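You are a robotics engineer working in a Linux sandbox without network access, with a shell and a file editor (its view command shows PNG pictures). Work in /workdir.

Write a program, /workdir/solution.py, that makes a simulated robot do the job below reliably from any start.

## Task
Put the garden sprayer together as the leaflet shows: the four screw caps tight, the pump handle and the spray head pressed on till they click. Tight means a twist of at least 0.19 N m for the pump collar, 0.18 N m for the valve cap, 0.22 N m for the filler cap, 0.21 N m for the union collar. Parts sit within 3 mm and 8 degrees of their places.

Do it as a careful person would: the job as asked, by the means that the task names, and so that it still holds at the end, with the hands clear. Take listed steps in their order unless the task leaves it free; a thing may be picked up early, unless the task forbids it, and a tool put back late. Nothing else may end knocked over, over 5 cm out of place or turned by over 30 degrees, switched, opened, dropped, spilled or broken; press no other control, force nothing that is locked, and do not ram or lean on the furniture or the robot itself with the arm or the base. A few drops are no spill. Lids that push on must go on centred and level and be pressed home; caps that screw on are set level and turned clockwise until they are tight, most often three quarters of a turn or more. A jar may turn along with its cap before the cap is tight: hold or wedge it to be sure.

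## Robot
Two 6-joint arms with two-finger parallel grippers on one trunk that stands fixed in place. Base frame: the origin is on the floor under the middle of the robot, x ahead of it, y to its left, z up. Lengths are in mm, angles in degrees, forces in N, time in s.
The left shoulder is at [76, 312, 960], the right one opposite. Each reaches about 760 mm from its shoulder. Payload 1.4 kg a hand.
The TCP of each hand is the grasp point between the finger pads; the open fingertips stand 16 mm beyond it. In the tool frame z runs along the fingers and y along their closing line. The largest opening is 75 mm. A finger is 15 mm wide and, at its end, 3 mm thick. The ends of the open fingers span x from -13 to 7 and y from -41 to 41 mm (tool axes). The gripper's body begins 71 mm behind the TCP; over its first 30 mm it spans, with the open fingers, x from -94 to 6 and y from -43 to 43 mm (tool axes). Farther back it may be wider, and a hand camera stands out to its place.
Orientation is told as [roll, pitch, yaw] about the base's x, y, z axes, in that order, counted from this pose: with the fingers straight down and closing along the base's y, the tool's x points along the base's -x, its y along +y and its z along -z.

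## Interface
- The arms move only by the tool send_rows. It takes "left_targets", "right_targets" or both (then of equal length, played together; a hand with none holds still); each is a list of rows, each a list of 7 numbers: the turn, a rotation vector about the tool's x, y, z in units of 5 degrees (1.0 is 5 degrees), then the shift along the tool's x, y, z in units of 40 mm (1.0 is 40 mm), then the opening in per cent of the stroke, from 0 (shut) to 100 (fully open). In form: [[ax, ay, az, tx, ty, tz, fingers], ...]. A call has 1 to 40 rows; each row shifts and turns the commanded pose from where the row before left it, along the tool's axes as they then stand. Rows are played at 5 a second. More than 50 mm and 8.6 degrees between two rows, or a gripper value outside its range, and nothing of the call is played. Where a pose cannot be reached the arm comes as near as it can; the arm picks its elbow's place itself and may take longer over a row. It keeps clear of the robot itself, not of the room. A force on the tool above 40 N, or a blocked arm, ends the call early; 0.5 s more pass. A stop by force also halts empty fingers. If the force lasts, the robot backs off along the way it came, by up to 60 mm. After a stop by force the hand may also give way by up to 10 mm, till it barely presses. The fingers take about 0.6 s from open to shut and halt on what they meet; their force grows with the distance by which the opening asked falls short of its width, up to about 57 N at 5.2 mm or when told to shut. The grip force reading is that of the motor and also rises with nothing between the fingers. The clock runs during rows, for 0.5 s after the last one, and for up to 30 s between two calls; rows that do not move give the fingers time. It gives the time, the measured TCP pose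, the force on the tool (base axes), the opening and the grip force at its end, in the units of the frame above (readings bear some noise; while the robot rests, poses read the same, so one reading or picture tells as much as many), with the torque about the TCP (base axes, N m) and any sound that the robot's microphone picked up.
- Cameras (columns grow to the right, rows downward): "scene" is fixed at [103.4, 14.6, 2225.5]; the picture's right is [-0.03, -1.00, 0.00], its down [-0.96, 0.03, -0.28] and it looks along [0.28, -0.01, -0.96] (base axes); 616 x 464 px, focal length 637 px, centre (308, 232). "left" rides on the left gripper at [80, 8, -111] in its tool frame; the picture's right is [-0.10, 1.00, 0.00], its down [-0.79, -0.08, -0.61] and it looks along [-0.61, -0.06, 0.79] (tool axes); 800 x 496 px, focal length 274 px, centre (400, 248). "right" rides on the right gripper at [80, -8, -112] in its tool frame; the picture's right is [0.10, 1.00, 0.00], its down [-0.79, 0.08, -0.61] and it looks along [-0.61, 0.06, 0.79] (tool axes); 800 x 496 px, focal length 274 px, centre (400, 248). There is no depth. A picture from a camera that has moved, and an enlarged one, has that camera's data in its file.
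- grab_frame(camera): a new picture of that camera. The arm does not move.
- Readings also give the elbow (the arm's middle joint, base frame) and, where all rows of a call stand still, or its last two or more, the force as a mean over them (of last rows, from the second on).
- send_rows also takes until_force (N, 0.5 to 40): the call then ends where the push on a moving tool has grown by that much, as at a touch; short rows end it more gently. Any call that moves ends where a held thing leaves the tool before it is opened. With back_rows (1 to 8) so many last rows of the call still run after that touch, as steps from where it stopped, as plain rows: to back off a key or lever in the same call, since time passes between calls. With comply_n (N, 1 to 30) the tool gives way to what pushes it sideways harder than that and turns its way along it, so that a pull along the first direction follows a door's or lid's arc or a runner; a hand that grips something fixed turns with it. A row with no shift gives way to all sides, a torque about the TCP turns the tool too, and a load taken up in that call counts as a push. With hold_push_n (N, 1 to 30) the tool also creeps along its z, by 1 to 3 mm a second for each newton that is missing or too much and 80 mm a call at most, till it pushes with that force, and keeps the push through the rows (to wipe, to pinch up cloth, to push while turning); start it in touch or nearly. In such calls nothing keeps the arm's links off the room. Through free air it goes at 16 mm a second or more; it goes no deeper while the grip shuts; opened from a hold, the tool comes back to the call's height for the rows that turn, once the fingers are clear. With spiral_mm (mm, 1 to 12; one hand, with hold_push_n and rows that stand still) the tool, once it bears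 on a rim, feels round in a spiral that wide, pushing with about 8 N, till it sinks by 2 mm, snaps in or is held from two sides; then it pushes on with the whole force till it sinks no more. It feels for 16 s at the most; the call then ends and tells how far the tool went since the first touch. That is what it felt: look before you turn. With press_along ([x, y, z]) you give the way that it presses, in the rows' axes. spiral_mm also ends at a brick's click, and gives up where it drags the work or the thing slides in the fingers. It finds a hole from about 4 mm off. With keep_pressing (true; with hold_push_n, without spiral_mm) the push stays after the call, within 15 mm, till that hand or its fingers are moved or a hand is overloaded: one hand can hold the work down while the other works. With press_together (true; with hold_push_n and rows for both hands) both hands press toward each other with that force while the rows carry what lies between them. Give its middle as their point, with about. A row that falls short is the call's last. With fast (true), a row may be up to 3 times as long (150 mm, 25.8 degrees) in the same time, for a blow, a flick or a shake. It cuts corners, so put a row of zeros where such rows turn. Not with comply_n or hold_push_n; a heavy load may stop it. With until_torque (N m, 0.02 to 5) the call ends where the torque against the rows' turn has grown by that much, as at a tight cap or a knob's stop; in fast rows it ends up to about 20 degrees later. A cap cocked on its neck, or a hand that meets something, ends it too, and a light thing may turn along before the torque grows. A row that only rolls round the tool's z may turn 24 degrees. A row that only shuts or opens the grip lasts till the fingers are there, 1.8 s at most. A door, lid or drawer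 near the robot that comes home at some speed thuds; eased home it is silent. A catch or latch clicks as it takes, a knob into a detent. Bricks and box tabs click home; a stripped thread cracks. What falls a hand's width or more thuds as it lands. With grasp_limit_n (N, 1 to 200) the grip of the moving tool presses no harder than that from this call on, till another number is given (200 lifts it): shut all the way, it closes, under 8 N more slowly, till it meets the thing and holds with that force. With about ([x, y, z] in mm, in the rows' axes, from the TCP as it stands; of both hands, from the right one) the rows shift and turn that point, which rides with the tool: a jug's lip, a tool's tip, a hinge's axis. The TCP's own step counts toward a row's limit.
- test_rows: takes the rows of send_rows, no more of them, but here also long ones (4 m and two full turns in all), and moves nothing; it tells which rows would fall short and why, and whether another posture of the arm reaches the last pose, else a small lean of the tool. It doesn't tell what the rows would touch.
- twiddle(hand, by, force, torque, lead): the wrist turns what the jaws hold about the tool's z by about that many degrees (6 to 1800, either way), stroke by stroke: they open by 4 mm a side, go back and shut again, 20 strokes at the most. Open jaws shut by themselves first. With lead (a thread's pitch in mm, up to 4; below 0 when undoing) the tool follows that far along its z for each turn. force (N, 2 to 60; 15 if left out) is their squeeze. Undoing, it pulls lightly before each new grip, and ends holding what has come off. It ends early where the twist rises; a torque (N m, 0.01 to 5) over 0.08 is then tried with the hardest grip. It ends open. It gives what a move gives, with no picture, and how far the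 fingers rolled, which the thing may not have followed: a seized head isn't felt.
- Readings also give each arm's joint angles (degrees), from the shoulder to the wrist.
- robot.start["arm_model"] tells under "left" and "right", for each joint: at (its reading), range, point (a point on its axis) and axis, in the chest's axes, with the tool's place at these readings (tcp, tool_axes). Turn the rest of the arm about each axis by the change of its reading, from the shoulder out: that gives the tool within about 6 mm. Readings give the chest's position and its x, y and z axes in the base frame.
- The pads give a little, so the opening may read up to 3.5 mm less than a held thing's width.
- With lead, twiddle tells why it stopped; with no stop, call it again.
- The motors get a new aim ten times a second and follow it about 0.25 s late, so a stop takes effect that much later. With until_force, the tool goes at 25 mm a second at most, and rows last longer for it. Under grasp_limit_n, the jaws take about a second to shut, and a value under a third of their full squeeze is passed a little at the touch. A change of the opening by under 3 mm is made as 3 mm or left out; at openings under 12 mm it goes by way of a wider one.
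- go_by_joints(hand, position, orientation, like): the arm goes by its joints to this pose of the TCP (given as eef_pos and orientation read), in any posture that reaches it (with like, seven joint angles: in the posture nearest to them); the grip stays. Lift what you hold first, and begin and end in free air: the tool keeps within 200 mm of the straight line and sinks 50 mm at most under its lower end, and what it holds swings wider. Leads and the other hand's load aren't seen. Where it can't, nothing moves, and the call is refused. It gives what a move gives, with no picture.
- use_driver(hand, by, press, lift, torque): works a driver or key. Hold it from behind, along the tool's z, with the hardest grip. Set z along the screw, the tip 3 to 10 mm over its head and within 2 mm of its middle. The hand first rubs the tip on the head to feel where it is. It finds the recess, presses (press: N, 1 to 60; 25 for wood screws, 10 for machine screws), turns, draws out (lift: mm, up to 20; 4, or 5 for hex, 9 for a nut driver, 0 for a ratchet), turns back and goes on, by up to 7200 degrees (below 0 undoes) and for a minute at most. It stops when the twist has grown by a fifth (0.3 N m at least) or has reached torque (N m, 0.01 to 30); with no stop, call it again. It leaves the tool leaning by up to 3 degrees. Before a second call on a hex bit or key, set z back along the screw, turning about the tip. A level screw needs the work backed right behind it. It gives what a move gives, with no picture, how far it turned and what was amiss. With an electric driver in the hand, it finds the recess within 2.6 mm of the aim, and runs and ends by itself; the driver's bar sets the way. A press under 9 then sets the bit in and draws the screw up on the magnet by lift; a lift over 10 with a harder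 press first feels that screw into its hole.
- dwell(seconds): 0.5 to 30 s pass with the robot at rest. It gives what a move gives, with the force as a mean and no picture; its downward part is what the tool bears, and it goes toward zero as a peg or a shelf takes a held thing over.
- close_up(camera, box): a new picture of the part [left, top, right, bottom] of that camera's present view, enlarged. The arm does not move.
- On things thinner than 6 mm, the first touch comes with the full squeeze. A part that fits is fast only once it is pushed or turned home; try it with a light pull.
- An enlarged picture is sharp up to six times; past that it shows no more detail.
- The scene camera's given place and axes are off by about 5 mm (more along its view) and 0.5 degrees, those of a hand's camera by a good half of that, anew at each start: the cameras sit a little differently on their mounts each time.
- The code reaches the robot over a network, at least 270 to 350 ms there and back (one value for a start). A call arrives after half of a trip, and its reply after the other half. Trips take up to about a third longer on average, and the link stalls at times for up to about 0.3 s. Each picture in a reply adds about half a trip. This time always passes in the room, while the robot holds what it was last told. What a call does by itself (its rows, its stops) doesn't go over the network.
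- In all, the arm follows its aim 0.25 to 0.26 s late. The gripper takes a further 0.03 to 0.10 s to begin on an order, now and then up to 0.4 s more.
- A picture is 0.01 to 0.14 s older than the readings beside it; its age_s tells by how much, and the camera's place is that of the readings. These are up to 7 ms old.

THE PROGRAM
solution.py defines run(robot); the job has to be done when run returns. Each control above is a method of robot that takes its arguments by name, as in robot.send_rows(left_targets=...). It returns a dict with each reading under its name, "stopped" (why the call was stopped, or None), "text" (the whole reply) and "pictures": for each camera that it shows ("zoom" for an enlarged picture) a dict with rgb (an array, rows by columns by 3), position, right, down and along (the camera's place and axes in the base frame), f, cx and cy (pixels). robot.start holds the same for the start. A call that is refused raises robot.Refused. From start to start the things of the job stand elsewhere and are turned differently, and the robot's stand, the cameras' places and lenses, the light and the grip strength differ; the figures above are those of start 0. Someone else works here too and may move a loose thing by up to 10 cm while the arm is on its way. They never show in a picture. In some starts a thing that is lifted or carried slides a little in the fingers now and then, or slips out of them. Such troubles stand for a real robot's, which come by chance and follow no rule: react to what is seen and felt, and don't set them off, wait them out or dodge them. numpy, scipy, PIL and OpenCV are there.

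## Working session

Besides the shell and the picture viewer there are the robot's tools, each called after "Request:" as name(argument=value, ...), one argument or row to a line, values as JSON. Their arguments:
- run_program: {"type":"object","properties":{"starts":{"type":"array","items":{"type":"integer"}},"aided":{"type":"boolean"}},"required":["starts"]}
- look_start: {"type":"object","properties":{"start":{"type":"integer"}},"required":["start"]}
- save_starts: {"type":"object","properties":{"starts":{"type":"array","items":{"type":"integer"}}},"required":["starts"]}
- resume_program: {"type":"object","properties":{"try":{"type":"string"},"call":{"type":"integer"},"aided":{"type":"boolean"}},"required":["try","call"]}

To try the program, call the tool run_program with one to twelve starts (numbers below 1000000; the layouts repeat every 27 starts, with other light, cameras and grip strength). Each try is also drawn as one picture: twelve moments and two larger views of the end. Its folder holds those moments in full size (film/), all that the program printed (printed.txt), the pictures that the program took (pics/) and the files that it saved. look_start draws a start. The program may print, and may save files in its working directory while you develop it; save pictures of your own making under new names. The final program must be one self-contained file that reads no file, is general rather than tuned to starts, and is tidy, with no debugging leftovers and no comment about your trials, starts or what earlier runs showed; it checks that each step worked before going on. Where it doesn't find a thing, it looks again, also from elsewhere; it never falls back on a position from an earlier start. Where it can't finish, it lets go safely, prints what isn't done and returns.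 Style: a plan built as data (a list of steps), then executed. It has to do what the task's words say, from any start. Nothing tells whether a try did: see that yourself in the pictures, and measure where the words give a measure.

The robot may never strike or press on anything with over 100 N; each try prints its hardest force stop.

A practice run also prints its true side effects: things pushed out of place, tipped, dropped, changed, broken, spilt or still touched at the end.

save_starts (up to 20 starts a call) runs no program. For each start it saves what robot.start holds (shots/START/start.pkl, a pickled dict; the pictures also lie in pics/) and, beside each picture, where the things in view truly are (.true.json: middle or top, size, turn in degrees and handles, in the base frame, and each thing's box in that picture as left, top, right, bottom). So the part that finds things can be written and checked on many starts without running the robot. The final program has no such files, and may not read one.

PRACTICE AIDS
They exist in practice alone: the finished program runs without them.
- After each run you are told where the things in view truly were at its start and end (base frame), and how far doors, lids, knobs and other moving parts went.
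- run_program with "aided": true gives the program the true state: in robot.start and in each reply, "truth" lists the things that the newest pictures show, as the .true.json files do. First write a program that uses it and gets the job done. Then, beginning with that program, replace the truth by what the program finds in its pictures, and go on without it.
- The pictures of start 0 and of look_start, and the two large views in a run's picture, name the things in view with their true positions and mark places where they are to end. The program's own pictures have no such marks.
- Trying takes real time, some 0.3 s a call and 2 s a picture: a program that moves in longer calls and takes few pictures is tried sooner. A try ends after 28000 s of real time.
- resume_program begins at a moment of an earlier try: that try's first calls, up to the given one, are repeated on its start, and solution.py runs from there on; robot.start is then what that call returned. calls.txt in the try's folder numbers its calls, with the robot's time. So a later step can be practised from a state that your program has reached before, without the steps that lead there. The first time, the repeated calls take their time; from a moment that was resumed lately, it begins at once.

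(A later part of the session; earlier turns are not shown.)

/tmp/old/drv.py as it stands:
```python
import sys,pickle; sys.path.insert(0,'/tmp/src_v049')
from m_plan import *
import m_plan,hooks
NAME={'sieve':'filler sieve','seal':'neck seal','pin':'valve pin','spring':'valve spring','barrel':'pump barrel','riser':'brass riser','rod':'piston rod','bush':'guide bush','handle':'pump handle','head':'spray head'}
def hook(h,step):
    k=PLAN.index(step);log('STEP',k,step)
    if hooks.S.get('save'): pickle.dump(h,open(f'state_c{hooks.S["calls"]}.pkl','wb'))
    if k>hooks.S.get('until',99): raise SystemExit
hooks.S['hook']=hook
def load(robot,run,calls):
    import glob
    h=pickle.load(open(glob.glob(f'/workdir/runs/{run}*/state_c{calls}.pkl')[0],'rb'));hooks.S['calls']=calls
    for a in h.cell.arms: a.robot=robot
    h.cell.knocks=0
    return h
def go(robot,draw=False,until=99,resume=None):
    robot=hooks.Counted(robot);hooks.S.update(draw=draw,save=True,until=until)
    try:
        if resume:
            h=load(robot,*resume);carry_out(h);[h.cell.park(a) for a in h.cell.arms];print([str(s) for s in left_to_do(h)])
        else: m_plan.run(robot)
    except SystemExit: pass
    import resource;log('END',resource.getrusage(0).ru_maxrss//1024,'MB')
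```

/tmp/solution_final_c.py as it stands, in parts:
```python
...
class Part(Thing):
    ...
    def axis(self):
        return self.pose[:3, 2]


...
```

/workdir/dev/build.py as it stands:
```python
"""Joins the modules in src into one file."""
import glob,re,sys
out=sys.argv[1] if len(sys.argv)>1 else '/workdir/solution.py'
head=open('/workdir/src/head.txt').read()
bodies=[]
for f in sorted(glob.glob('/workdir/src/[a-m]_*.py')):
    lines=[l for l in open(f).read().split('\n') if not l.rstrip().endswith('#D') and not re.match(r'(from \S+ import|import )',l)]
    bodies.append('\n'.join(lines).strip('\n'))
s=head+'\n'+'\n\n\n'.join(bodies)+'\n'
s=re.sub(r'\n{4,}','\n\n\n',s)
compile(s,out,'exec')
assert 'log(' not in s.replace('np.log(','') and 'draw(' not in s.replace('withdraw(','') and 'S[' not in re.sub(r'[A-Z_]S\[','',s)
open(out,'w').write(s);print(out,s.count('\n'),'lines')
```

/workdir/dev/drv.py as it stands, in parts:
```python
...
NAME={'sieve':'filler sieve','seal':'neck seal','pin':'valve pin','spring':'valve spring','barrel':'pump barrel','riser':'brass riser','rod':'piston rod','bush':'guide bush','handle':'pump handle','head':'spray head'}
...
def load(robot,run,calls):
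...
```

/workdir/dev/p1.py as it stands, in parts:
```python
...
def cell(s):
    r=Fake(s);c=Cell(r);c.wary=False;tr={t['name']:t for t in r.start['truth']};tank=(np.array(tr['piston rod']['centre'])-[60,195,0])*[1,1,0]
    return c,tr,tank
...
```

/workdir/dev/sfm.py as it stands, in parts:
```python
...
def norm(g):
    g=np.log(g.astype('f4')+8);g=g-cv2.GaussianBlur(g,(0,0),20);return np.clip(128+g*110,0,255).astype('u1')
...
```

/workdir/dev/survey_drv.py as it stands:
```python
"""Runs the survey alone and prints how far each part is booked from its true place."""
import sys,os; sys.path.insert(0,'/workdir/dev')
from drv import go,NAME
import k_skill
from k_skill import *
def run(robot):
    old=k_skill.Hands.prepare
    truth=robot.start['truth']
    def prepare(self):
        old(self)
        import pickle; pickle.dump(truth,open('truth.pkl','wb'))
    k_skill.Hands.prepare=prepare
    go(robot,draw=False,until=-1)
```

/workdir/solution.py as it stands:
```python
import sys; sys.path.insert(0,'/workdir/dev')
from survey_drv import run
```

Request:
run_program(
  starts=[246,219,192,165,228,226,79,233],
  aided=true,
)

```text
start 246: the program ran to its end; ended at 194 s after 79 calls; force stops 0; side effects: none; picture: runs/067_start246/film.png
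truly, at the start (base frame, mm): neck seal middle [365.0, 197.0, 768.0], turned -90.0 degrees; pump barrel middle [300.0, 188.0, 808.0], turned 47.0 degrees; piston rod middle [510.0, 212.0, 832.0], turned -90.0 degrees; guide bush middle [450.0, 161.0, 770.0], turned -146.0 degrees; valve pin middle [362.0, 300.0, 786.0], turned -44.0 degrees; valve spring middle [281.0, 285.0, 772.0], turned 100.0 degrees; filler sieve middle [259.0, -26.0, 783.0], turned -127.0 degrees; dip tube middle [510.0, -173.0, 811.0], turned -90.0 degrees; brass riser middle [392.0, -125.0, 793.0], turned 52.0 degrees; pump collar middle [440.0, 314.0, 783.0], turned -94.0 degrees; pump handle middle [334.0, 70.0, 777.0], turned 38.0 degrees; valve cap middle [247.0, 62.0, 775.0], turned -150.0 degrees; filler cap middle [266.0, -234.0, 774.0], turned -43.0 degrees; union collar middle [502.0, -285.0, 778.0], turned 83.0 degrees; spray head middle [372.0, -279.0, 773.0], turned 106.0 degrees; sprayer tank middle [450.0, 17.0, 809.0], turned -90.0 degrees
truly, at the end (base frame, mm): neck seal middle [365.0, 197.0, 768.0], turned -90.0 degrees; pump barrel middle [300.0, 188.0, 808.0], turned 47.0 degrees; piston rod middle [510.0, 212.0, 832.0], turned -90.0 degrees; guide bush middle [450.0, 161.0, 770.0], turned -146.0 degrees; valve pin middle [362.0, 300.0, 786.0], turned -44.0 degrees; valve spring middle [281.0, 285.0, 772.0], turned 100.0 degrees; filler sieve middle [259.0, -26.0, 783.0], turned -127.0 degrees; dip tube middle [510.0, -173.0, 811.0], turned -90.0 degrees; brass riser middle [392.0, -125.0, 793.0], turned 52.0 degrees; pump collar middle [440.0, 314.0, 783.0], turned -94.0 degrees; pump handle middle [334.0, 70.0, 777.0], turned 38.0 degrees; valve cap middle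 [247.0, 62.0, 775.0], turned -150.0 degrees; filler cap middle [266.0, -234.0, 774.0], turned -43.0 degrees; union collar middle [502.0, -285.0, 778.0], turned 83.0 degrees; spray head middle [372.0, -279.0, 773.0], turned 106.0 degrees; sprayer tank middle [450.0, 17.0, 809.0], turned -90.0 degrees

start 219: the program ran to its end; ended at 181 s after 68 calls; force stops 0; side effects: none; picture: runs/067_start219/film.png
truly, at the start (base frame, mm): neck seal middle [365.0, 197.0, 768.0], turned -90.0 degrees; pump barrel middle [300.0, 188.0, 808.0], turned 47.0 degrees; piston rod middle [510.0, 212.0, 832.0], turned -90.0 degrees; guide bush middle [450.0, 161.0, 770.0], turned -146.0 degrees; valve pin middle [362.0, 300.0, 786.0], turned -44.0 degrees; valve spring middle [281.0, 285.0, 772.0], turned 100.0 degrees; filler sieve middle [259.0, -26.0, 783.0], turned -127.0 degrees; dip tube middle [510.0, -173.0, 811.0], turned -90.0 degrees; brass riser middle [392.0, -125.0, 793.0], turned 52.0 degrees; pump collar middle [440.0, 314.0, 783.0], turned -94.0 degrees; pump handle middle [334.0, 70.0, 777.0], turned 38.0 degrees; valve cap middle [247.0, 62.0, 775.0], turned -150.0 degrees; filler cap middle [266.0, -234.0, 774.0], turned -43.0 degrees; union collar middle [502.0, -285.0, 778.0], turned 83.0 degrees; spray head middle [372.0, -279.0, 773.0], turned 106.0 degrees; sprayer tank middle [450.0, 17.0, 809.0], turned -90.0 degrees
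truly, at the end (base frame, mm): neck seal middle [365.0, 197.0, 768.0], turned -90.0 degrees; pump barrel middle [300.0, 188.0, 808.0], turned 47.0 degrees; piston rod middle [510.0, 212.0, 832.0], turned -90.0 degrees; guide bush middle [450.0, 161.0, 770.0], turned -146.0 degrees; valve pin middle [362.0, 300.0, 786.0], turned -44.0 degrees; valve spring middle [281.0, 285.0, 772.0], turned 100.0 degrees; filler sieve middle [259.0, -26.0, 783.0], turned -127.0 degrees; dip tube middle [510.0, -173.0, 811.0], turned -90.0 degrees; brass riser middle [392.0, -125.0, 793.0], turned 52.0 degrees; pump collar middle [440.0, 314.0, 783.0], turned -94.0 degrees; pump handle middle [334.0, 70.0, 777.0], turned 38.0 degrees; valve cap middle [247.0, 62.0, 775.0], turned -150.0 degrees; filler cap middle [266.0, -234.0, 774.0], turned -43.0 degrees; union collar middle [502.0, -285.0, 778.0], turned 83.0 degrees; spray head middle [372.0, -279.0, 773.0], turned 106.0 degrees; sprayer tank middle [450.0, 17.0, 809.0], turned -90.0 degrees

start 192: the program ran to its end; ended at 231 s after 93 calls; force stops 0; side effects: none; picture: runs/067_start192/film.png
truly, at the start (base frame, mm): neck seal middle [365.0, 197.0, 768.0], turned -90.0 degrees; pump barrel middle [300.0, 188.0, 808.0], turned 47.0 degrees; piston rod middle [510.0, 212.0, 832.0], turned -90.0 degrees; guide bush middle [450.0, 161.0, 770.0], turned -146.0 degrees; valve pin middle [362.0, 300.0, 786.0], turned -44.0 degrees; valve spring middle [281.0, 285.0, 772.0], turned 100.0 degrees; filler sieve middle [259.0, -26.0, 783.0], turned -126.0 degrees; dip tube middle [510.0, -173.0, 811.0], turned -90.0 degrees; brass riser middle [392.0, -125.0, 793.0], turned 52.0 degrees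; pump collar middle [440.0, 314.0, 783.0], turned -94.0 degrees; pump handle middle [334.0, 70.0, 777.0], turned 39.0 degrees; valve cap middle [247.0, 62.0, 775.0], turned -150.0 degrees; filler cap middle [266.0, -234.0, 774.0], turned -43.0 degrees; union collar middle [502.0, -285.0, 778.0], turned 83.0 degrees; spray head middle [372.0, -279.0, 773.0], turned 106.0 degrees; sprayer tank middle [450.0, 17.0, 809.0], turned -90.0 degrees
truly, at the end (base frame, mm): neck seal middle [365.0, 197.0, 768.0], turned -90.0 degrees; pump barrel middle [300.0, 188.0, 808.0], turned 47.0 degrees; piston rod middle [510.0, 212.0, 832.0], turned -90.0 degrees; guide bush middle [450.0, 161.0, 770.0], turned -146.0 degrees; valve pin middle [362.0, 300.0, 786.0], turned -44.0 degrees; valve spring middle [281.0, 285.0, 772.0], turned 100.0 degrees; filler sieve middle [259.0, -26.0, 783.0], turned -126.0 degrees; dip tube middle [510.0, -173.0, 811.0], turned -90.0 degrees; brass riser middle [392.0, -125.0, 793.0], turned 52.0 degrees; pump collar middle [440.0, 314.0, 783.0], turned -94.0 degrees; pump handle middle [334.0, 70.0, 777.0], turned 39.0 degrees; valve cap middle [247.0, 62.0, 775.0], turned -150.0 degrees; filler cap middle [266.0, -234.0, 774.0], turned -43.0 degrees; union collar middle [502.0, -285.0, 778.0], turned 83.0 degrees; spray head middle [372.0, -279.0, 773.0], turned 106.0 degrees; sprayer tank middle [450.0, 17.0, 809.0], turned -90.0 degrees

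start 165: the program ran to its end; ended at 180 s after 74 calls; force stops 0; side effects: none; picture: runs/067_start165/film.png
truly, at the start (base frame, mm): neck seal middle [365.0, 197.0, 768.0], turned -90.0 degrees; pump barrel middle [300.0, 188.0, 808.0], turned 47.0 degrees; piston rod middle [510.0, 212.0, 832.0], turned -90.0 degrees; guide bush middle [450.0, 161.0, 770.0], turned -146.0 degrees; valve pin middle [362.0, 300.0, 786.0], turned -44.0 degrees; valve spring middle [281.0, 285.0, 772.0], turned 100.0 degrees; filler sieve middle [259.0, -26.0, 783.0], turned -126.0 degrees; dip tube middle [510.0, -173.0, 811.0], turned -90.0 degrees; brass riser middle [392.0, -125.0, 793.0], turned 52.0 degrees; pump collar middle [440.0, 314.0, 783.0], turned -94.0 degrees; pump handle middle [334.0, 70.0, 777.0], turned 39.0 degrees; valve cap middle [247.0, 62.0, 775.0], turned -150.0 degrees; filler cap middle [266.0, -234.0, 774.0], turned -43.0 degrees; union collar middle [502.0, -285.0, 778.0], turned 83.0 degrees; spray head middle [372.0, -279.0, 773.0], turned 106.0 degrees; sprayer tank middle [450.0, 17.0, 809.0], turned -90.0 degrees
truly, at the end (base frame, mm): neck seal middle [365.0, 197.0, 768.0], turned -90.0 degrees; pump barrel middle [300.0, 188.0, 808.0], turned 47.0 degrees; piston rod middle [510.0, 212.0, 832.0], turned -90.0 degrees; guide bush middle [450.0, 161.0, 770.0], turned -146.0 degrees; valve pin middle [362.0, 300.0, 786.0], turned -44.0 degrees; valve spring middle [281.0, 285.0, 772.0], turned 100.0 degrees; filler sieve middle [259.0, -26.0, 783.0], turned -126.0 degrees; dip tube middle [510.0, -173.0, 811.0], turned -90.0 degrees; brass riser middle [392.0, -125.0, 793.0], turned 52.0 degrees;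 pump collar middle [440.0, 314.0, 783.0], turned -94.0 degrees; pump handle middle [334.0, 70.0, 777.0], turned 39.0 degrees; valve cap middle [247.0, 62.0, 775.0], turned -150.0 degrees; filler cap middle [266.0, -234.0, 774.0], turned -43.0 degrees; union collar middle [502.0, -285.0, 778.0], turned 83.0 degrees; spray head middle [372.0, -279.0, 773.0], turned 106.0 degrees; sprayer tank middle [450.0, 17.0, 809.0], turned -90.0 degrees

start 228: the program ran to its end; ended at 166 s after 59 calls; force stops 0; side effects: none; picture: runs/067_start228/film.png
truly, at the start (base frame, mm): neck seal middle [351.0, 75.0, 768.0], turned 114.0 degrees; pump barrel middle [671.0, 69.0, 808.0], turned 92.0 degrees; piston rod middle [610.0, 12.0, 832.0], turned -90.0 degrees; guide bush middle [487.0, -32.0, 770.0], turned -43.0 degrees; valve pin middle [340.0, -105.0, 786.0], turned -40.0 degrees; valve spring middle [408.0, 36.0, 772.0], turned 33.0 degrees; filler sieve middle [340.0, -214.0, 783.0], turned 64.0 degrees; dip tube middle [610.0, -373.0, 811.0], turned -90.0 degrees; brass riser middle [540.0, -484.0, 793.0], turned -117.0 degrees; pump collar middle [525.0, 133.0, 783.0], turned 0.0 degrees; pump handle middle [520.0, 58.0, 777.0], turned -134.0 degrees; valve cap middle [560.0, -46.0, 775.0], turned 4.0 degrees; filler cap middle [536.0, -422.0, 774.0], turned -147.0 degrees; union collar middle [665.0, -439.0, 778.0], turned -136.0 degrees; spray head middle [352.0, -428.0, 773.0], turned -99.0 degrees; sprayer tank middle [550.0, -183.0, 809.0], turned -90.0 degrees
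truly, at the end (base frame, mm): neck seal middle [351.0, 75.0, 768.0], turned 114.0 degrees; pump barrel middle [671.0, 69.0, 808.0], turned 92.0 degrees; piston rod middle [610.0, 12.0, 832.0], turned -90.0 degrees; guide bush middle [487.0, -32.0, 770.0], turned -43.0 degrees; valve pin middle [340.0, -105.0, 786.0], turned -40.0 degrees; valve spring middle [408.0, 36.0, 772.0], turned 33.0 degrees; filler sieve middle [340.0, -214.0, 783.0], turned 64.0 degrees; dip tube middle [610.0, -373.0, 811.0], turned -90.0 degrees; brass riser middle [540.0, -484.0, 793.0], turned -117.0 degrees; pump collar middle [525.0, 133.0, 783.0], turned 0.0 degrees; pump handle middle [520.0, 58.0, 777.0], turned -134.0 degrees; valve cap middle [560.0, -46.0, 775.0], turned 4.0 degrees; filler cap middle [536.0, -422.0, 774.0], turned -147.0 degrees; union collar middle [665.0, -439.0, 778.0], turned -136.0 degrees; spray head middle [352.0, -428.0, 773.0], turned -99.0 degrees; sprayer tank middle [550.0, -183.0, 809.0], turned -90.0 degrees

start 226: the program ran to its end; ended at 166 s after 62 calls; force stops 0; side effects: none; picture: runs/067_start226/film.png
truly, at the start (base frame, mm): neck seal middle [279.0, 81.0, 766.0], turned -97.0 degrees; pump barrel middle [622.0, 331.0, 808.0], turned -157.0 degrees; piston rod middle [560.0, 212.0, 832.0], turned -90.0 degrees; guide bush middle [403.0, 162.0, 770.0], turned -100.0 degrees; valve pin middle [485.0, 150.0, 786.0], turned -140.0 degrees; valve spring middle [278.0, 249.0, 760.0], turned 68.0 degrees; filler sieve middle [469.0, -203.0, 783.0], turned -118.0 degrees; dip tube middle [560.0, -173.0, 811.0], turned -90.0 degrees; brass riser middle [444.0, -284.0, 793.0], turned 73.0 degrees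; pump collar middle [383.0, 350.0, 780.0], turned -167.0 degrees; pump handle middle [360.0, 270.0, 777.0], turned -7.0 degrees; valve cap middle [345.0, 192.0, 775.0], turned -90.0 degrees; filler cap middle [357.0, -267.0, 774.0], turned 89.0 degrees; union collar middle [453.0, -123.0, 778.0], turned 131.0 degrees; spray head middle [530.0, -312.0, 769.0], turned 167.0 degrees; green tube middle [381.0, -584.0, 754.0]
truly, at the end (base frame, mm): neck seal middle [279.0, 81.0, 766.0], turned -97.0 degrees; pump barrel middle [622.0, 331.0, 808.0], turned -157.0 degrees; piston rod middle [560.0, 212.0, 832.0], turned -90.0 degrees; guide bush middle [403.0, 162.0, 770.0], turned -100.0 degrees; valve pin middle [485.0, 150.0, 786.0], turned -140.0 degrees; valve spring middle [278.0, 249.0, 760.0], turned 68.0 degrees; filler sieve middle [469.0, -203.0, 783.0], turned -118.0 degrees; dip tube middle [560.0, -173.0, 811.0], turned -90.0 degrees; brass riser middle [444.0, -284.0, 793.0], turned 73.0 degrees; pump collar middle [383.0, 350.0, 780.0], turned -167.0 degrees; pump handle middle [360.0, 270.0, 777.0], turned -7.0 degrees; valve cap middle [345.0, 192.0, 775.0], turned -90.0 degrees; filler cap middle [357.0, -267.0, 774.0], turned 89.0 degrees; union collar middle [453.0, -123.0, 778.0], turned 131.0 degrees; spray head middle [530.0, -312.0, 769.0], turned 167.0 degrees; sprayer tank middle [500.0, 17.0, 809.0], turned -90.0 degrees

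start 79: the program ran to its end; ended at 176 s after 68 calls; force stops 0; side effects: none; picture: runs/067_start79/film.png
truly, at the start (base frame, mm): neck seal middle [408.0, -62.0, 768.0], turned -143.0 degrees; pump barrel middle [686.0, 133.0, 808.0], turned 2.0 degrees; piston rod middle [610.0, 62.0, 832.0], turned -90.0 degrees; guide bush middle [543.0, 83.0, 770.0], turned -93.0 degrees; valve pin middle [572.0, 171.0, 786.0], turned 25.0 degrees; valve spring middle [354.0, -12.0, 772.0], turned 93.0 degrees; filler sieve middle [459.0, -275.0, 783.0], turned 54.0 degrees; dip tube middle [610.0, -323.0, 811.0], turned -90.0 degrees; brass riser middle [342.0, -231.0, 793.0], turned 78.0 degrees; pump collar middle [371.0, 158.0, 783.0], turned -80.0 degrees; pump handle middle [517.0, 169.0, 777.0], turned -156.0 degrees; valve cap middle [454.0, 122.0, 775.0], turned 105.0 degrees; filler cap middle [369.0, -166.0, 774.0], turned -46.0 degrees; union collar middle [441.0, -408.0, 778.0], turned -72.0 degrees; spray head middle [534.0, -421.0, 773.0], turned -68.0 degrees; sprayer tank middle [550.0, -133.0, 809.0], turned -90.0 degrees
truly, at the end (base frame, mm): neck seal middle [408.0, -62.0, 768.0], turned -143.0 degrees; pump barrel middle [686.0, 133.0, 808.0], turned 2.0 degrees; piston rod middle [610.0, 62.0, 832.0], turned -90.0 degrees; guide bush middle [543.0, 83.0, 770.0], turned -93.0 degrees; valve pin middle [572.0, 171.0, 786.0], turned 25.0 degrees; valve spring middle [354.0, -12.0, 772.0], turned 93.0 degrees; filler sieve middle [459.0, -275.0, 783.0], turned 54.0 degrees; dip tube middle [610.0, -323.0, 811.0], turned -90.0 degrees; brass riser middle [342.0, -231.0, 793.0], turned 78.0 degrees; pump collar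 middle [371.0, 158.0, 783.0], turned -80.0 degrees; pump handle middle [517.0, 169.0, 777.0], turned -156.0 degrees; valve cap middle [454.0, 122.0, 775.0], turned 105.0 degrees; filler cap middle [369.0, -166.0, 774.0], turned -46.0 degrees; spray head middle [534.0, -421.0, 773.0], turned -68.0 degrees; sprayer tank middle [550.0, -133.0, 809.0], turned -90.0 degrees; garden sprayer board middle [595.0, -133.0, 773.0], turned -90.0 degrees

start 233: the program ran to its end; ended at 169 s after 60 calls; force stops 0; side effects: none; picture: runs/067_start233/film.png
truly, at the start (base frame, mm): neck seal middle [446.0, 72.0, 768.0], turned -153.0 degrees; pump barrel middle [587.0, 290.0, 770.0], turned 2.0 degrees; piston rod middle [560.0, 112.0, 832.0], turned -90.0 degrees; guide bush middle [331.0, 211.0, 770.0], turned -141.0 degrees; valve pin middle [393.0, 5.0, 786.0], turned 111.0 degrees; valve spring middle [278.0, -95.0, 760.0], turned -40.0 degrees; filler sieve middle [322.0, -88.0, 783.0], turned 67.0 degrees; dip tube middle [560.0, -273.0, 811.0], turned -90.0 degrees; brass riser middle [608.0, -388.0, 793.0], turned 176.0 degrees; pump collar middle [417.0, 250.0, 780.0], turned 33.0 degrees; pump handle middle [311.0, 147.0, 777.0], turned 82.0 degrees; valve cap middle [291.0, -16.0, 775.0], turned -17.0 degrees; filler cap middle [434.0, -311.0, 774.0], turned 101.0 degrees; union collar middle [301.0, -186.0, 778.0], turned -77.0 degrees; spray head middle [326.0, -336.0, 773.0], turned -46.0 degrees; sprayer tank middle [500.0, -83.0, 809.0], turned -90.0 degrees
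truly, at the end (base frame, mm): neck seal middle [446.0, 72.0, 768.0], turned -153.0 degrees; pump barrel middle [587.0, 290.0, 770.0], turned 2.0 degrees; piston rod middle [560.0, 112.0, 832.0], turned -90.0 degrees; guide bush middle [331.0, 211.0, 770.0], turned -141.0 degrees; valve pin middle [393.0, 5.0, 786.0], turned 111.0 degrees; valve spring middle [278.0, -95.0, 760.0], turned -40.0 degrees; filler sieve middle [322.0, -88.0, 783.0], turned 67.0 degrees; dip tube middle [560.0, -273.0, 811.0], turned -90.0 degrees; brass riser middle [608.0, -388.0, 793.0], turned 176.0 degrees; pump collar middle [417.0, 250.0, 780.0], turned 33.0 degrees; pump handle middle [311.0, 147.0, 777.0], turned 82.0 degrees; valve cap middle [291.0, -16.0, 775.0], turned -17.0 degrees; filler cap middle [434.0, -311.0, 774.0], turned 101.0 degrees; union collar middle [301.0, -186.0, 778.0], turned -77.0 degrees; spray head middle [326.0, -336.0, 773.0], turned -46.0 degrees; sprayer tank middle [500.0, -83.0, 809.0], turned -90.0 degrees
```

```bash
cd /workdir; python dev/build.py; cp solution.py /tmp/solution_final_d.py; awk 'length>120' solution.py | wc -l; python -m pyflakes solution.py 2>&1 | head -3; cat > /tmp/chk2.py <<'E'
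import sys,pickle,glob;sys.path.insert(0,'/workdir/dev');sys.path.insert(0,'/workdir/src')
from drv import *
for d in sorted(glob.glob('/workdir/runs/067_start*')):
    P=pickle.load(open(glob.glob(d+'/state_c*.pkl')[0],'rb')).cell.parts
    T=pickle.load(open(d+'/truth.pkl','rb'))
    if isinstance(T,dict): T=[t for v in T.values() for t in (v if isinstance(v,list) else [v])]
    T={t['name']:np.array(t.get('middle',t.get('top'))) for t in T}
    off={n:T[NAME.get(n,n)]-P[n].centre for n in P if NAME.get(n,n) in T}
    m=np.median(list(off.values()),0)
    e={n:round(float(np.linalg.norm(o-m)),1) for n,o in off.items()}
    print(d[-8:],len(e),'worst',sorted(e.items(),key=lambda k:-k[1])[:2],'lost',[n for n in P if P[n].state=='lost'],'not upright',[n for n in P if P[n].axis[2]<0.95])
E
python /tmp/chk2.py
```

```text
/workdir/solution.py 3132 lines
0
python3.13: No module named pyflakes
Traceback (most recent call last):
  File "/tmp/chk2.py", line 8, in <module>
    off={n:T[NAME.get(n,n)]-P[n].centre for n in P if NAME.get(n,n) in T}
           ~~~~~~~~~~~~~~~~^~~~~~~~~~~~
TypeError: unsupported operand type(s) for -: 'NoneType' and 'float'
```

```bash
cd /workdir; python - <<'E'
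import pickle
T=pickle.load(open('runs/067_start246/truth.pkl','rb'));print(str(T)[:500])
E
```

```text
[{'name': 'neck seal', 'centre': [365.0, 197.0, 768.0], 'size': [41.0, 41.0, 12.0], 'yaw': -90.0, 'tilt': 0, 'foot_top_z': [762.0, 774.0]}, {'name': 'pump barrel', 'centre': [300.0, 188.0, 808.0], 'size': [46.0, 46.0, 93.0], 'yaw': 47.0, 'tilt': 0, 'foot_top_z': [762.0, 855.0]}, {'name': 'piston rod', 'centre': [510.0, 212.0, 832.0], 'size': [25.0, 25.0, 140.0], 'yaw': -90.0, 'tilt': 0, 'foot_top_z': [762.0, 902.0]}, {'name': 'guide bush', 'centre': [450.0, 161.0, 770.0], 'size': [38.0, 38.0, 17
```

```bash
cd /workdir; sed -i "s/t.get('middle',t.get('top'))/t['centre']/" /tmp/chk2.py; python /tmp/chk2.py; md5sum solution.py
```

```text
start165 15 worst [('rod', 2.0), ('dip tube', 1.1)] lost [] not upright ['head']
start192 15 worst [('pin', 3.4), ('rod', 1.7)] lost [] not upright ['head']
start219 15 worst [('rod', 1.9), ('pump collar', 1.1)] lost [] not upright ['head']
start226 15 worst [('pump collar', 1.5), ('sieve', 1.4)] lost [] not upright ['seal', 'pump collar', 'head']
start228 15 worst [('pin', 1.8), ('sieve', 1.7)] lost [] not upright ['head']
start233 15 worst [('dip tube', 1.8), ('union collar', 0.9)] lost [] not upright ['barrel', 'pump collar', 'head']
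start246 15 worst [('rod', 1.7), ('dip tube', 1.1)] lost [] not upright ['head']
_start79 15 worst [('handle', 3.1), ('rod', 2.3)] lost [] not upright ['head']
05f9d3f9ac7e0ac6bfadd23923d2e81d  solution.py
```

Request:
run_program(
  starts=[273,253,254,255,256,257,258,259,261,262],
)

```text
start 273: the program ran to its end; ended at 2182 s after 966 calls; force stops 0; side effects: none; picture: runs/068_start273/film.png
truly, at the start (base frame, mm): neck seal middle [365.0, 197.0, 768.0], turned -90.0 degrees; pump barrel middle [300.0, 188.0, 808.0], turned 47.0 degrees; piston rod middle [510.0, 212.0, 832.0], turned -90.0 degrees; guide bush middle [450.0, 161.0, 770.0], turned -146.0 degrees; valve pin middle [362.0, 300.0, 786.0], turned -44.0 degrees; valve spring middle [281.0, 285.0, 772.0], turned 100.0 degrees; filler sieve middle [259.0, -26.0, 783.0], turned -126.0 degrees; dip tube middle [510.0, -173.0, 811.0], turned -90.0 degrees; brass riser middle [392.0, -125.0, 793.0], turned 52.0 degrees; pump collar middle [440.0, 314.0, 783.0], turned -94.0 degrees; pump handle middle [334.0, 70.0, 777.0], turned 39.0 degrees; valve cap middle [247.0, 62.0, 775.0], turned -150.0 degrees; filler cap middle [266.0, -234.0, 774.0], turned -43.0 degrees; union collar middle [502.0, -285.0, 778.0], turned 83.0 degrees; spray head middle [372.0, -279.0, 773.0], turned 106.0 degrees; sprayer tank middle [450.0, 17.0, 809.0], turned -90.0 degrees
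truly, at the end (base frame, mm): piston rod middle [449.0, 17.0, 854.0], turned -126.0 degrees; guide bush middle [449.0, 17.0, 873.0], turned -123.0 degrees; valve pin middle [492.0, 92.0, 864.0], turned -74.0 degrees; brass riser middle [449.0, -59.0, 889.0], turned 53.0 degrees; pump collar middle [450.0, 17.0, 865.0], turned -128.0 degrees; pump handle middle [449.0, 17.0, 923.0], turned 37.0 degrees; valve cap middle [492.0, 93.0, 857.0], turned -124.0 degrees; filler cap middle [420.0, 93.0, 854.0], turned -90.0 degrees; union collar middle [450.0, -59.0, 860.0], turned 90.0 degrees; spray head middle [449.0, -85.0, 923.0], turned -90.0 degrees; green plug middle [438.0, -554.0, 756.0], turned -90.0 degrees; green tube middle [331.0, -584.0, 754.0]; green plug middle [438.0, -614.0, 756.0], turned -90.0 degrees; red tea towel middle [571.0, 624.0, 782.0], its own corners [[524.0, 754.0, 751.0], [553.0, 595.0, 751.0], [619.0, 571.0, 757.0], [588.0, 690.0, 815.0]], 14% lying open; red plug middle [438.0, -680.0, 756.0], turned -90.0 degrees; red tube middle [332.0, -710.0, 754.0]
The filler cap is tight at 0.65 N m.
The valve cap is tight at 0.68 N m.
The union collar is tight at 0.39 N m.
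The pump collar is tight at 0.56 N m.
The sprayer is put together.

start 253: the program ran to its end; ended at 2221 s after 988 calls; force stops 0; side effects: none; picture: runs/068_start253/film.png
truly, at the start (base frame, mm): neck seal middle [279.0, 81.0, 766.0], turned -97.0 degrees; pump barrel middle [622.0, 331.0, 808.0], turned -157.0 degrees; piston rod middle [560.0, 212.0, 832.0], turned -90.0 degrees; guide bush middle [403.0, 162.0, 770.0], turned -100.0 degrees; valve pin middle [485.0, 150.0, 786.0], turned -140.0 degrees; valve spring middle [278.0, 249.0, 760.0], turned 68.0 degrees; filler sieve middle [469.0, -203.0, 783.0], turned -118.0 degrees; dip tube middle [560.0, -173.0, 811.0], turned -90.0 degrees; brass riser middle [444.0, -284.0, 793.0], turned 73.0 degrees; pump collar middle [383.0, 350.0, 780.0], turned -167.0 degrees; pump handle middle [360.0, 270.0, 777.0], turned -7.0 degrees; valve cap middle [345.0, 192.0, 775.0], turned -90.0 degrees; filler cap middle [357.0, -267.0, 774.0], turned 89.0 degrees; union collar middle [453.0, -123.0, 778.0], turned 131.0 degrees; spray head middle [530.0, -312.0, 769.0], turned 167.0 degrees; green tube middle [381.0, -584.0, 754.0]
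truly, at the end (base frame, mm): piston rod middle [501.0, 18.0, 854.0], turned -109.0 degrees; guide bush middle [501.0, 18.0, 873.0], turned -89.0 degrees; valve pin middle [543.0, 93.0, 864.0], turned -139.0 degrees; brass riser middle [499.0, -59.0, 889.0], turned 105.0 degrees; pump collar middle [500.0, 17.0, 865.0], turned 148.0 degrees; pump handle middle [501.0, 18.0, 923.0], turned -30.0 degrees; valve cap middle [543.0, 93.0, 857.0], turned -101.0 degrees; filler cap middle [471.0, 93.0, 854.0], turned 96.0 degrees; union collar middle [500.0, -59.0, 860.0], turned 91.0 degrees; spray head middle [499.0, -84.0, 923.0], turned -91.0 degrees; green tube middle [381.0, -584.0, 754.0]; green plug middle [487.0, -554.0, 756.0], turned -90.0 degrees; green plug middle [487.0, -614.0, 756.0], turned -90.0 degrees; red plug middle [487.0, -680.0, 756.0], turned -90.0 degrees; red tube middle [381.0, -710.0, 754.0]; sprayer tank middle [500.0, 17.0, 809.0], turned -91.0 degrees
The filler cap is tight at 0.44 N m.
The valve cap is tight at 0.60 N m.
The union collar is tight at 0.72 N m.
The pump collar is tight at 0.51 N m.
The sprayer is put together.

start 254: the program ran to its end; ended at 2189 s after 1016 calls; force stops 0; side effects: none; picture: runs/068_start254/film.png
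truly, at the start (base frame, mm): neck seal middle [443.0, -27.0, 768.0], turned -94.0 degrees; pump barrel middle [543.0, 223.0, 808.0], turned 67.0 degrees; piston rod middle [610.0, 112.0, 832.0], turned -90.0 degrees; guide bush middle [457.0, 160.0, 770.0], turned -106.0 degrees; valve pin middle [483.0, 70.0, 786.0], turned -115.0 degrees; valve spring middle [451.0, 15.0, 772.0], turned -4.0 degrees; filler sieve middle [347.0, -290.0, 783.0], turned 155.0 degrees; dip tube middle [610.0, -273.0, 811.0], turned -90.0 degrees; brass riser middle [674.0, -384.0, 793.0], turned 67.0 degrees; pump collar middle [376.0, 182.0, 783.0], turned -92.0 degrees; pump handle middle [337.0, 86.0, 777.0], turned -156.0 degrees; valve cap middle [347.0, 2.0, 775.0], turned -178.0 degrees; filler cap middle [439.0, -123.0, 774.0], turned 158.0 degrees; union collar middle [342.0, -139.0, 778.0], turned 72.0 degrees; spray head middle [525.0, -379.0, 773.0], turned 47.0 degrees; sprayer tank middle [550.0, -83.0, 809.0], turned -90.0 degrees
truly, at the end (base frame, mm): piston rod middle [551.0, -82.0, 854.0], turned -113.0 degrees; guide bush middle [551.0, -83.0, 873.0], turned -105.0 degrees; valve pin middle [593.0, -6.0, 864.0], turned -121.0 degrees; brass riser middle [551.0, -158.0, 889.0], turned 74.0 degrees; pump collar middle [551.0, -83.0, 865.0], turned -99.0 degrees; pump handle middle [551.0, -82.0, 923.0], turned -175.0 degrees; valve cap middle [593.0, -7.0, 857.0], turned 180.0 degrees; filler cap middle [521.0, -7.0, 854.0], turned 155.0 degrees; union collar middle [551.0, -159.0, 860.0], turned 45.0 degrees; spray head middle [551.0, -184.0, 923.0], turned -90.0 degrees; green tube middle [432.0, -684.0, 754.0]; green plug middle [538.0, -654.0, 756.0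], turned -90.0 degrees; red tea towel middle [671.0, 524.0, 782.0], its own corners [[624.0, 654.0, 751.0], [653.0, 495.0, 751.0], [719.0, 471.0, 757.0], [688.0, 590.0, 815.0]], 14% lying open; sprayer tank middle [551.0, -83.0, 809.0], turned -90.0 degrees; green plug middle [538.0, -714.0, 756.0], turned -90.0 degrees; garden sprayer board middle [595.0, -83.0, 773.0], turned -90.0 degrees
The filler cap is tight at 0.52 N m.
The valve cap is tight at 0.55 N m.
The union collar is tight at 0.43 N m.
The pump collar is tight at 0.52 N m.
The sprayer is put together.

start 255: the program ran to its end; ended at 2208 s after 950 calls; force stops 0; side effects: none; picture: runs/068_start255/film.png
truly, at the start (base frame, mm): neck seal middle [351.0, 75.0, 768.0], turned 114.0 degrees; pump barrel middle [671.0, 69.0, 808.0], turned 91.0 degrees; piston rod middle [610.0, 12.0, 832.0], turned -90.0 degrees; guide bush middle [487.0, -32.0, 770.0], turned -43.0 degrees; valve pin middle [340.0, -105.0, 786.0], turned -40.0 degrees; valve spring middle [408.0, 36.0, 772.0], turned 33.0 degrees; filler sieve middle [340.0, -214.0, 783.0], turned 64.0 degrees; dip tube middle [610.0, -373.0, 811.0], turned -90.0 degrees; brass riser middle [540.0, -484.0, 793.0], turned -117.0 degrees; pump collar middle [525.0, 133.0, 783.0], turned -1.0 degrees; pump handle middle [520.0, 58.0, 777.0], turned -134.0 degrees; valve cap middle [560.0, -46.0, 775.0], turned 4.0 degrees; filler cap middle [536.0, -422.0, 774.0], turned -147.0 degrees; union collar middle [665.0, -439.0, 778.0], turned -136.0 degrees; spray head middle [351.0, -428.0, 773.0], turned -99.0 degrees; sprayer tank middle [550.0, -183.0, 809.0], turned -90.0 degrees
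truly, at the end (base frame, mm): piston rod middle [551.0, -183.0, 854.0], turned -101.0 degrees; guide bush middle [551.0, -183.0, 873.0], turned -43.0 degrees; valve pin middle [592.0, -107.0, 864.0], turned -52.0 degrees; brass riser middle [550.0, -259.0, 889.0], turned -107.0 degrees; pump collar middle [550.0, -183.0, 865.0], turned -19.0 degrees; pump handle middle [551.0, -183.0, 923.0], turned -143.0 degrees; valve cap middle [593.0, -107.0, 857.0], turned 5.0 degrees; filler cap middle [521.0, -107.0, 854.0], turned -135.0 degrees; union collar middle [550.0, -259.0, 860.0], turned -136.0 degrees; spray head middle [550.0, -284.0, 923.0], turned -91.0 degrees; sprayer tank middle [550.0, -183.0, 809.0], turned -90.0 degrees; red tea towel middle [671.0, 424.0, 782.0], its own corners [[624.0, 554.0, 751.0], [654.0, 395.0, 751.0], [719.0, 371.0, 757.0], [688.0, 490.0, 815.0]], 14% lying open; garden sprayer board middle [595.0, -183.0, 773.0], turned -90.0 degrees; leaflet middle [752.0, -183.0, 895.0], turned -90.0 degrees
The filler cap is tight at 0.54 N m.
The valve cap is tight at 0.67 N m.
The union collar is tight at 0.52 N m.
The pump collar is tight at 0.56 N m.
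The sprayer is put together.

start 256: the program ran to its end; ended at 2243 s after 1059 calls; force stops 0; side effects: none; picture: runs/068_start256/film.png
truly, at the start (base frame, mm): neck seal middle [342.0, 119.0, 768.0], turned -73.0 degrees; pump barrel middle [654.0, 253.0, 808.0], turned -150.0 degrees; piston rod middle [610.0, 162.0, 832.0], turned -90.0 degrees; guide bush middle [396.0, 5.0, 770.0], turned -142.0 degrees; valve pin middle [436.0, 87.0, 786.0], turned -168.0 degrees; valve spring middle [404.0, 113.0, 772.0], turned -168.0 degrees; filler sieve middle [423.0, -66.0, 783.0], turned -19.0 degrees; dip tube middle [610.0, -223.0, 811.0], turned -90.0 degrees; brass riser middle [644.0, -318.0, 793.0], turned 44.0 degrees; pump collar middle [539.0, 260.0, 783.0], turned 115.0 degrees; pump handle middle [452.0, 268.0, 777.0], turned 7.0 degrees; valve cap middle [364.0, 186.0, 775.0], turned 42.0 degrees; filler cap middle [508.0, -182.0, 774.0], turned -140.0 degrees; union collar middle [567.0, -261.0, 778.0], turned 97.0 degrees; spray head middle [432.0, -289.0, 773.0], turned -34.0 degrees; green tube middle [431.0, -634.0, 754.0]
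truly, at the end (base frame, mm): piston rod middle [551.0, -32.0, 854.0], turned -111.0 degrees; guide bush middle [552.0, -32.0, 873.0], turned -148.0 degrees; valve pin middle [593.0, 43.0, 864.0], turned -174.0 degrees; brass riser middle [552.0, -109.0, 889.0], turned 52.0 degrees; pump collar middle [551.0, -33.0, 865.0], turned 90.0 degrees; pump handle middle [551.0, -32.0, 923.0], turned -21.0 degrees; valve cap middle [593.0, 43.0, 857.0], turned 17.0 degrees; filler cap middle [521.0, 43.0, 854.0], turned -128.0 degrees; union collar middle [551.0, -109.0, 860.0], turned 94.0 degrees; spray head middle [551.0, -134.0, 923.0], turned -91.0 degrees; green tube middle [431.0, -634.0, 754.0]; green plug middle [538.0, -604.0, 756.0], turned -90.0 degrees; green plug middle [538.0, -664.0, 756.0], turned -90.0 degrees; red tea towel middle [671.0, 574.0, 782.0], its own corners [[624.0, 704.0, 751.0], [653.0, 545.0, 751.0], [719.0, 521.0, 757.0], [688.0, 640.0, 815.0]], 14% lying open; sprayer tank middle [551.0, -33.0, 809.0], turned -90.0 degrees; red tube middle [432.0, -760.0, 754.0]
fit the filler cap: the filler cap isn't where it was
The filler cap is tight at 0.47 N m.
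The valve cap is tight at 0.66 N m.
The union collar is tight at 0.71 N m.
The pump collar is tight at 0.43 N m.
The sprayer is put together.

start 257: the program ran to its end; ended at 2324 s after 1096 calls; force stops 0; side effects: none; picture: runs/068_start257/film.png
truly, at the start (base frame, mm): neck seal middle [337.0, -36.0, 768.0], turned 31.0 degrees; pump barrel middle [635.0, 231.0, 808.0], turned -165.0 degrees; piston rod middle [610.0, 112.0, 832.0], turned -90.0 degrees; guide bush middle [501.0, 208.0, 770.0], turned -119.0 degrees; valve pin middle [512.0, 150.0, 786.0], turned -77.0 degrees; valve spring middle [557.0, 66.0, 772.0], turned 16.0 degrees; filler sieve middle [443.0, -53.0, 783.0], turned -110.0 degrees; dip tube middle [610.0, -273.0, 811.0], turned -90.0 degrees; brass riser middle [570.0, -242.0, 793.0], turned 0.0 degrees; pump collar middle [352.0, 208.0, 783.0], turned -174.0 degrees; pump handle middle [430.0, 154.0, 777.0], turned -2.0 degrees; valve cap middle [366.0, 101.0, 775.0], turned 117.0 degrees; filler cap middle [503.0, -229.0, 774.0], turned 85.0 degrees; union collar middle [348.0, -116.0, 778.0], turned -32.0 degrees; spray head middle [441.0, -305.0, 773.0], turned -34.0 degrees; sprayer tank middle [550.0, -83.0, 809.0], turned -90.0 degrees
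truly, at the end (base frame, mm): piston rod middle [551.0, -82.0, 854.0], turned -116.0 degrees; guide bush middle [551.0, -82.0, 873.0], turned -138.0 degrees; valve pin middle [592.0, -7.0, 864.0], turned -66.0 degrees; brass riser middle [552.0, -159.0, 889.0], turned 2.0 degrees; pump collar middle [551.0, -83.0, 865.0], turned 162.0 degrees; pump handle middle [551.0, -82.0, 923.0], turned -15.0 degrees; valve cap middle [593.0, -7.0, 857.0], turned 104.0 degrees; filler cap middle [521.0, -7.0, 854.0], turned 63.0 degrees; union collar middle [551.0, -159.0, 860.0], turned -56.0 degrees; spray head middle [551.0, -184.0, 923.0], turned -91.0 degrees; green tube middle [432.0, -684.0, 754.0]; green plug middle [538.0, -654.0, 756.0], turned -90.0 degrees; red tea towel middle [671.0, 524.0, 782.0], its own corners [[624.0, 654.0, 751.0], [653.0, 495.0, 751.0], [719.0, 471.0, 757.0], [688.0, 590.0, 815.0]], 14% lying open; sprayer tank middle [551.0, -83.0, 809.0], turned -90.0 degrees; green plug middle [538.0, -714.0, 756.0], turned -90.0 degrees; garden sprayer board middle [595.0, -82.0, 773.0], turned -90.0 degrees
The filler cap is tight at 0.51 N m.
The valve cap is tight at 0.36 N m.
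The union collar is tight at 0.29 N m.
The pump collar is tight at 0.52 N m.
The sprayer is put together.

start 258: the program ran to its end; ended at 2255 s after 987 calls; force stops 0; side effects: none; picture: runs/068_start258/film.png
truly, at the start (base frame, mm): neck seal middle [345.0, 201.0, 768.0], turned -61.0 degrees; pump barrel middle [237.0, 32.0, 808.0], turned 103.0 degrees; piston rod middle [510.0, 112.0, 832.0], turned -90.0 degrees; guide bush middle [372.0, 133.0, 770.0], turned -113.0 degrees; valve pin middle [248.0, -39.0, 786.0], turned 68.0 degrees; valve spring middle [450.0, 108.0, 772.0], turned 53.0 degrees; filler sieve middle [305.0, -342.0, 783.0], turned -2.0 degrees; dip tube middle [510.0, -273.0, 811.0], turned -90.0 degrees; brass riser middle [321.0, -173.0, 793.0], turned 51.0 degrees; pump collar middle [582.0, 210.0, 783.0], turned 23.0 degrees; pump handle middle [256.0, 213.0, 777.0], turned 162.0 degrees; valve cap middle [441.0, 172.0, 775.0], turned 92.0 degrees; filler cap middle [446.0, -398.0, 774.0], turned -19.0 degrees; union collar middle [588.0, -334.0, 778.0], turned -114.0 degrees; spray head middle [439.0, -250.0, 773.0], turned -63.0 degrees; sprayer tank middle [450.0, -83.0, 809.0], turned -90.0 degrees
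truly, at the end (base frame, mm): piston rod middle [451.0, -84.0, 854.0], turned -109.0 degrees; guide bush middle [451.0, -84.0, 873.0], turned -127.0 degrees; valve pin middle [493.0, -7.0, 864.0], turned 26.0 degrees; brass riser middle [451.0, -159.0, 889.0], turned 43.0 degrees; pump collar middle [451.0, -83.0, 865.0], turned 0.0 degrees; pump handle middle [451.0, -84.0, 923.0], turned 121.0 degrees; valve cap middle [493.0, -7.0, 857.0], turned 56.0 degrees; filler cap middle [421.0, -7.0, 854.0], turned 4.0 degrees; union collar middle [451.0, -159.0, 860.0], turned -132.0 degrees; spray head middle [451.0, -184.0, 923.0], turned -91.0 degrees; red tea towel middle [571.0, 524.0, 782.0], its own corners [[524.0, 654.0, 751.0], [553.0, 495.0, 751.0], [619.0, 471.0, 757.0], [588.0, 590.0, 815.0]], 14% lying open; sprayer tank middle [451.0, -83.0, 809.0], turned -90.0 degrees; green plug middle [438.0, -654.0, 756.0], turned -90.0 degrees; green tube middle [332.0, -684.0, 754.0]; garden sprayer board middle [495.0, -83.0, 773.0], turned -90.0 degrees; green plug middle [438.0, -714.0, 756.0], turned -90.0 degrees
fit the seal: the fingers don't hold the seal
The filler cap is tight at 0.76 N m.
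The valve cap is tight at 0.47 N m.
The union collar is tight at 0.76 N m.
The pump collar is tight at 0.42 N m.
The sprayer is put together.

start 259: the program ran to its end; ended at 2321 s after 1042 calls; force stops 0; side effects: none; picture: runs/068_start259/film.png
truly, at the start (base frame, mm): neck seal middle [336.0, 146.0, 768.0], turned 125.0 degrees; pump barrel middle [614.0, 283.0, 808.0], turned 82.0 degrees; piston rod middle [610.0, 162.0, 832.0], turned -90.0 degrees; guide bush middle [548.0, 120.0, 770.0], turned 104.0 degrees; valve pin middle [355.0, 251.0, 786.0], turned -129.0 degrees; valve spring middle [472.0, 142.0, 772.0], turned -83.0 degrees; filler sieve middle [422.0, -201.0, 783.0], turned 148.0 degrees; dip tube middle [610.0, -223.0, 811.0], turned -90.0 degrees; brass riser middle [491.0, -343.0, 793.0], turned 29.0 degrees; pump collar middle [536.0, 243.0, 783.0], turned -110.0 degrees; pump handle middle [451.0, 270.0, 777.0], turned -129.0 degrees; valve cap middle [453.0, 103.0, 775.0], turned -173.0 degrees; filler cap middle [570.0, -274.0, 774.0], turned -94.0 degrees; union collar middle [432.0, -326.0, 778.0], turned -3.0 degrees; spray head middle [424.0, -19.0, 773.0], turned -79.0 degrees; green tube middle [431.0, -634.0, 754.0]
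truly, at the end (base frame, mm): piston rod middle [551.0, -33.0, 854.0], turned -101.0 degrees; guide bush middle [551.0, -33.0, 873.0], turned 82.0 degrees; valve pin middle [593.0, 43.0, 864.0], turned -116.0 degrees; brass riser middle [551.0, -109.0, 889.0], turned 45.0 degrees; pump collar middle [551.0, -34.0, 865.0], turned -139.0 degrees; pump handle middle [551.0, -33.0, 923.0], turned -163.0 degrees; valve cap middle [593.0, 42.0, 857.0], turned 168.0 degrees; filler cap middle [521.0, 42.0, 854.0], turned -64.0 degrees; union collar middle [551.0, -110.0, 860.0], turned 7.0 degrees; spray head middle [551.0, -135.0, 923.0], turned -91.0 degrees; green tube middle [431.0, -634.0, 754.0]; green plug middle [537.0, -604.0, 756.0], turned -90.0 degrees; green plug middle [537.0, -664.0, 756.0], turned -90.0 degrees; red tea towel middle [671.0, 574.0, 782.0], its own corners [[624.0, 704.0, 751.0], [654.0, 545.0, 751.0], [719.0, 521.0, 757.0], [688.0, 640.0, 815.0]], 14% lying open; sprayer tank middle [551.0, -34.0, 809.0], turned -90.0 degrees; red tube middle [431.0, -760.0, 754.0]
The filler cap is tight at 0.60 N m.
The valve cap is tight at 0.53 N m.
The union collar is tight at 0.57 N m.
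The pump collar is tight at 0.49 N m.
The sprayer is put together.

start 261: the program ran to its end; ended at 7 s after 1 calls; force stops 0; side effects: none; picture: runs/068_start261/film.png
truly, at the start (base frame, mm): neck seal middle [392.0, 92.0, 768.0], turned -82.0 degrees; pump barrel middle [660.0, 282.0, 808.0], turned -90.0 degrees; piston rod middle [660.0, 212.0, 832.0], turned -90.0 degrees; guide bush middle [544.0, 163.0, 770.0], turned 146.0 degrees; valve pin middle [594.0, 153.0, 786.0], turned 107.0 degrees; valve spring middle [654.0, 344.0, 761.0], turned -65.0 degrees; filler sieve middle [395.0, -233.0, 783.0], turned 92.0 degrees; dip tube middle [660.0, -173.0, 811.0], turned -90.0 degrees; brass riser middle [494.0, -215.0, 793.0], turned -101.0 degrees; pump collar middle [527.0, 350.0, 780.0], turned 39.0 degrees; pump handle middle [393.0, 204.0, 777.0], turned 178.0 degrees; valve cap middle [439.0, 276.0, 775.0], turned -147.0 degrees; filler cap middle [415.0, -78.0, 774.0], turned -164.0 degrees; union collar middle [604.0, -160.0, 778.0], turned 54.0 degrees; spray head middle [559.0, -303.0, 768.0], turned -50.0 degrees; green tube middle [481.0, -584.0, 754.0]
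truly, at the end (base frame, mm): neck seal middle [392.0, 92.0, 768.0], turned -82.0 degrees; pump barrel middle [660.0, 282.0, 808.0], turned -90.0 degrees; piston rod middle [660.0, 212.0, 832.0], turned -90.0 degrees; guide bush middle [544.0, 163.0, 770.0], turned 146.0 degrees; valve pin middle [594.0, 153.0, 786.0], turned 107.0 degrees; valve spring middle [654.0, 344.0, 761.0], turned -65.0 degrees; filler sieve middle [395.0, -233.0, 783.0], turned 92.0 degrees; dip tube middle [660.0, -173.0, 811.0], turned -90.0 degrees; brass riser middle [494.0, -215.0, 793.0], turned -101.0 degrees; pump collar middle [527.0, 350.0, 780.0], turned 39.0 degrees; pump handle middle [393.0, 204.0, 777.0], turned 178.0 degrees; valve cap middle [439.0, 276.0, 775.0], turned -147.0 degrees; filler cap middle [415.0, -78.0, 774.0], turned -164.0 degrees; union collar middle [604.0, -160.0, 778.0], turned 54.0 degrees; spray head middle [559.0, -303.0, 768.0], turned -50.0 degrees; green tube middle [481.0, -584.0, 754.0]
Nothing is done: the left arm has no free way

start 262: the program ran to its end; ended at 2399 s after 1062 calls; force stops 0; side effects: none; picture: runs/068_start262/film.png
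truly, at the start (base frame, mm): neck seal middle [465.0, 47.0, 768.0], turned -90.0 degrees; pump barrel middle [677.0, 169.0, 808.0], turned 144.0 degrees; piston rod middle [610.0, 62.0, 832.0], turned -90.0 degrees; guide bush middle [347.0, 141.0, 770.0], turned 121.0 degrees; valve pin middle [380.0, -92.0, 786.0], turned 177.0 degrees; valve spring middle [448.0, -30.0, 772.0], turned -153.0 degrees; filler sieve middle [451.0, -282.0, 783.0], turned -41.0 degrees; dip tube middle [610.0, -323.0, 811.0], turned -90.0 degrees; brass riser middle [534.0, -319.0, 793.0], turned 131.0 degrees; pump collar middle [525.0, 132.0, 783.0], turned -90.0 degrees; pump handle middle [426.0, 257.0, 765.0], turned -45.0 degrees; valve cap middle [553.0, 21.0, 775.0], turned -4.0 degrees; filler cap middle [413.0, -345.0, 774.0], turned 89.0 degrees; union collar middle [339.0, -366.0, 778.0], turned -25.0 degrees; spray head middle [514.0, -398.0, 773.0], turned -31.0 degrees; sprayer tank middle [550.0, -133.0, 809.0], turned -90.0 degrees
truly, at the end (base frame, mm): piston rod middle [552.0, -132.0, 854.0], turned -113.0 degrees; guide bush middle [552.0, -132.0, 873.0], turned 116.0 degrees; valve pin middle [592.0, -57.0, 864.0], turned 168.0 degrees; brass riser middle [551.0, -209.0, 889.0], turned 142.0 degrees; pump collar middle [551.0, -133.0, 865.0], turned -108.0 degrees; pump handle middle [552.0, -132.0, 923.0], turned -6.0 degrees; valve cap middle [593.0, -57.0, 857.0], turned -25.0 degrees; filler cap middle [521.0, -57.0, 854.0], turned 111.0 degrees; union collar middle [551.0, -209.0, 860.0], turned -8.0 degrees; spray head middle [551.0, -234.0, 923.0], turned -89.0 degrees; sprayer tank middle [551.0, -133.0, 809.0], turned -90.0 degrees; red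 tea towel middle [671.0, 474.0, 782.0], its own corners [[624.0, 604.0, 751.0], [654.0, 445.0, 751.0], [719.0, 421.0, 757.0], [688.0, 540.0, 815.0]], 14% lying open; garden sprayer board middle [595.0, -133.0, 773.0], turned -90.0 degrees; green tube middle [431.0, -734.0, 754.0]; green plug middle [537.0, -704.0, 756.0], turned -90.0 degrees
The filler cap is tight at 0.37 N m.
The valve cap is tight at 0.69 N m.
The union collar is tight at 0.55 N m.
The pump collar is tight at 0.40 N m.
The sprayer is put together.
```

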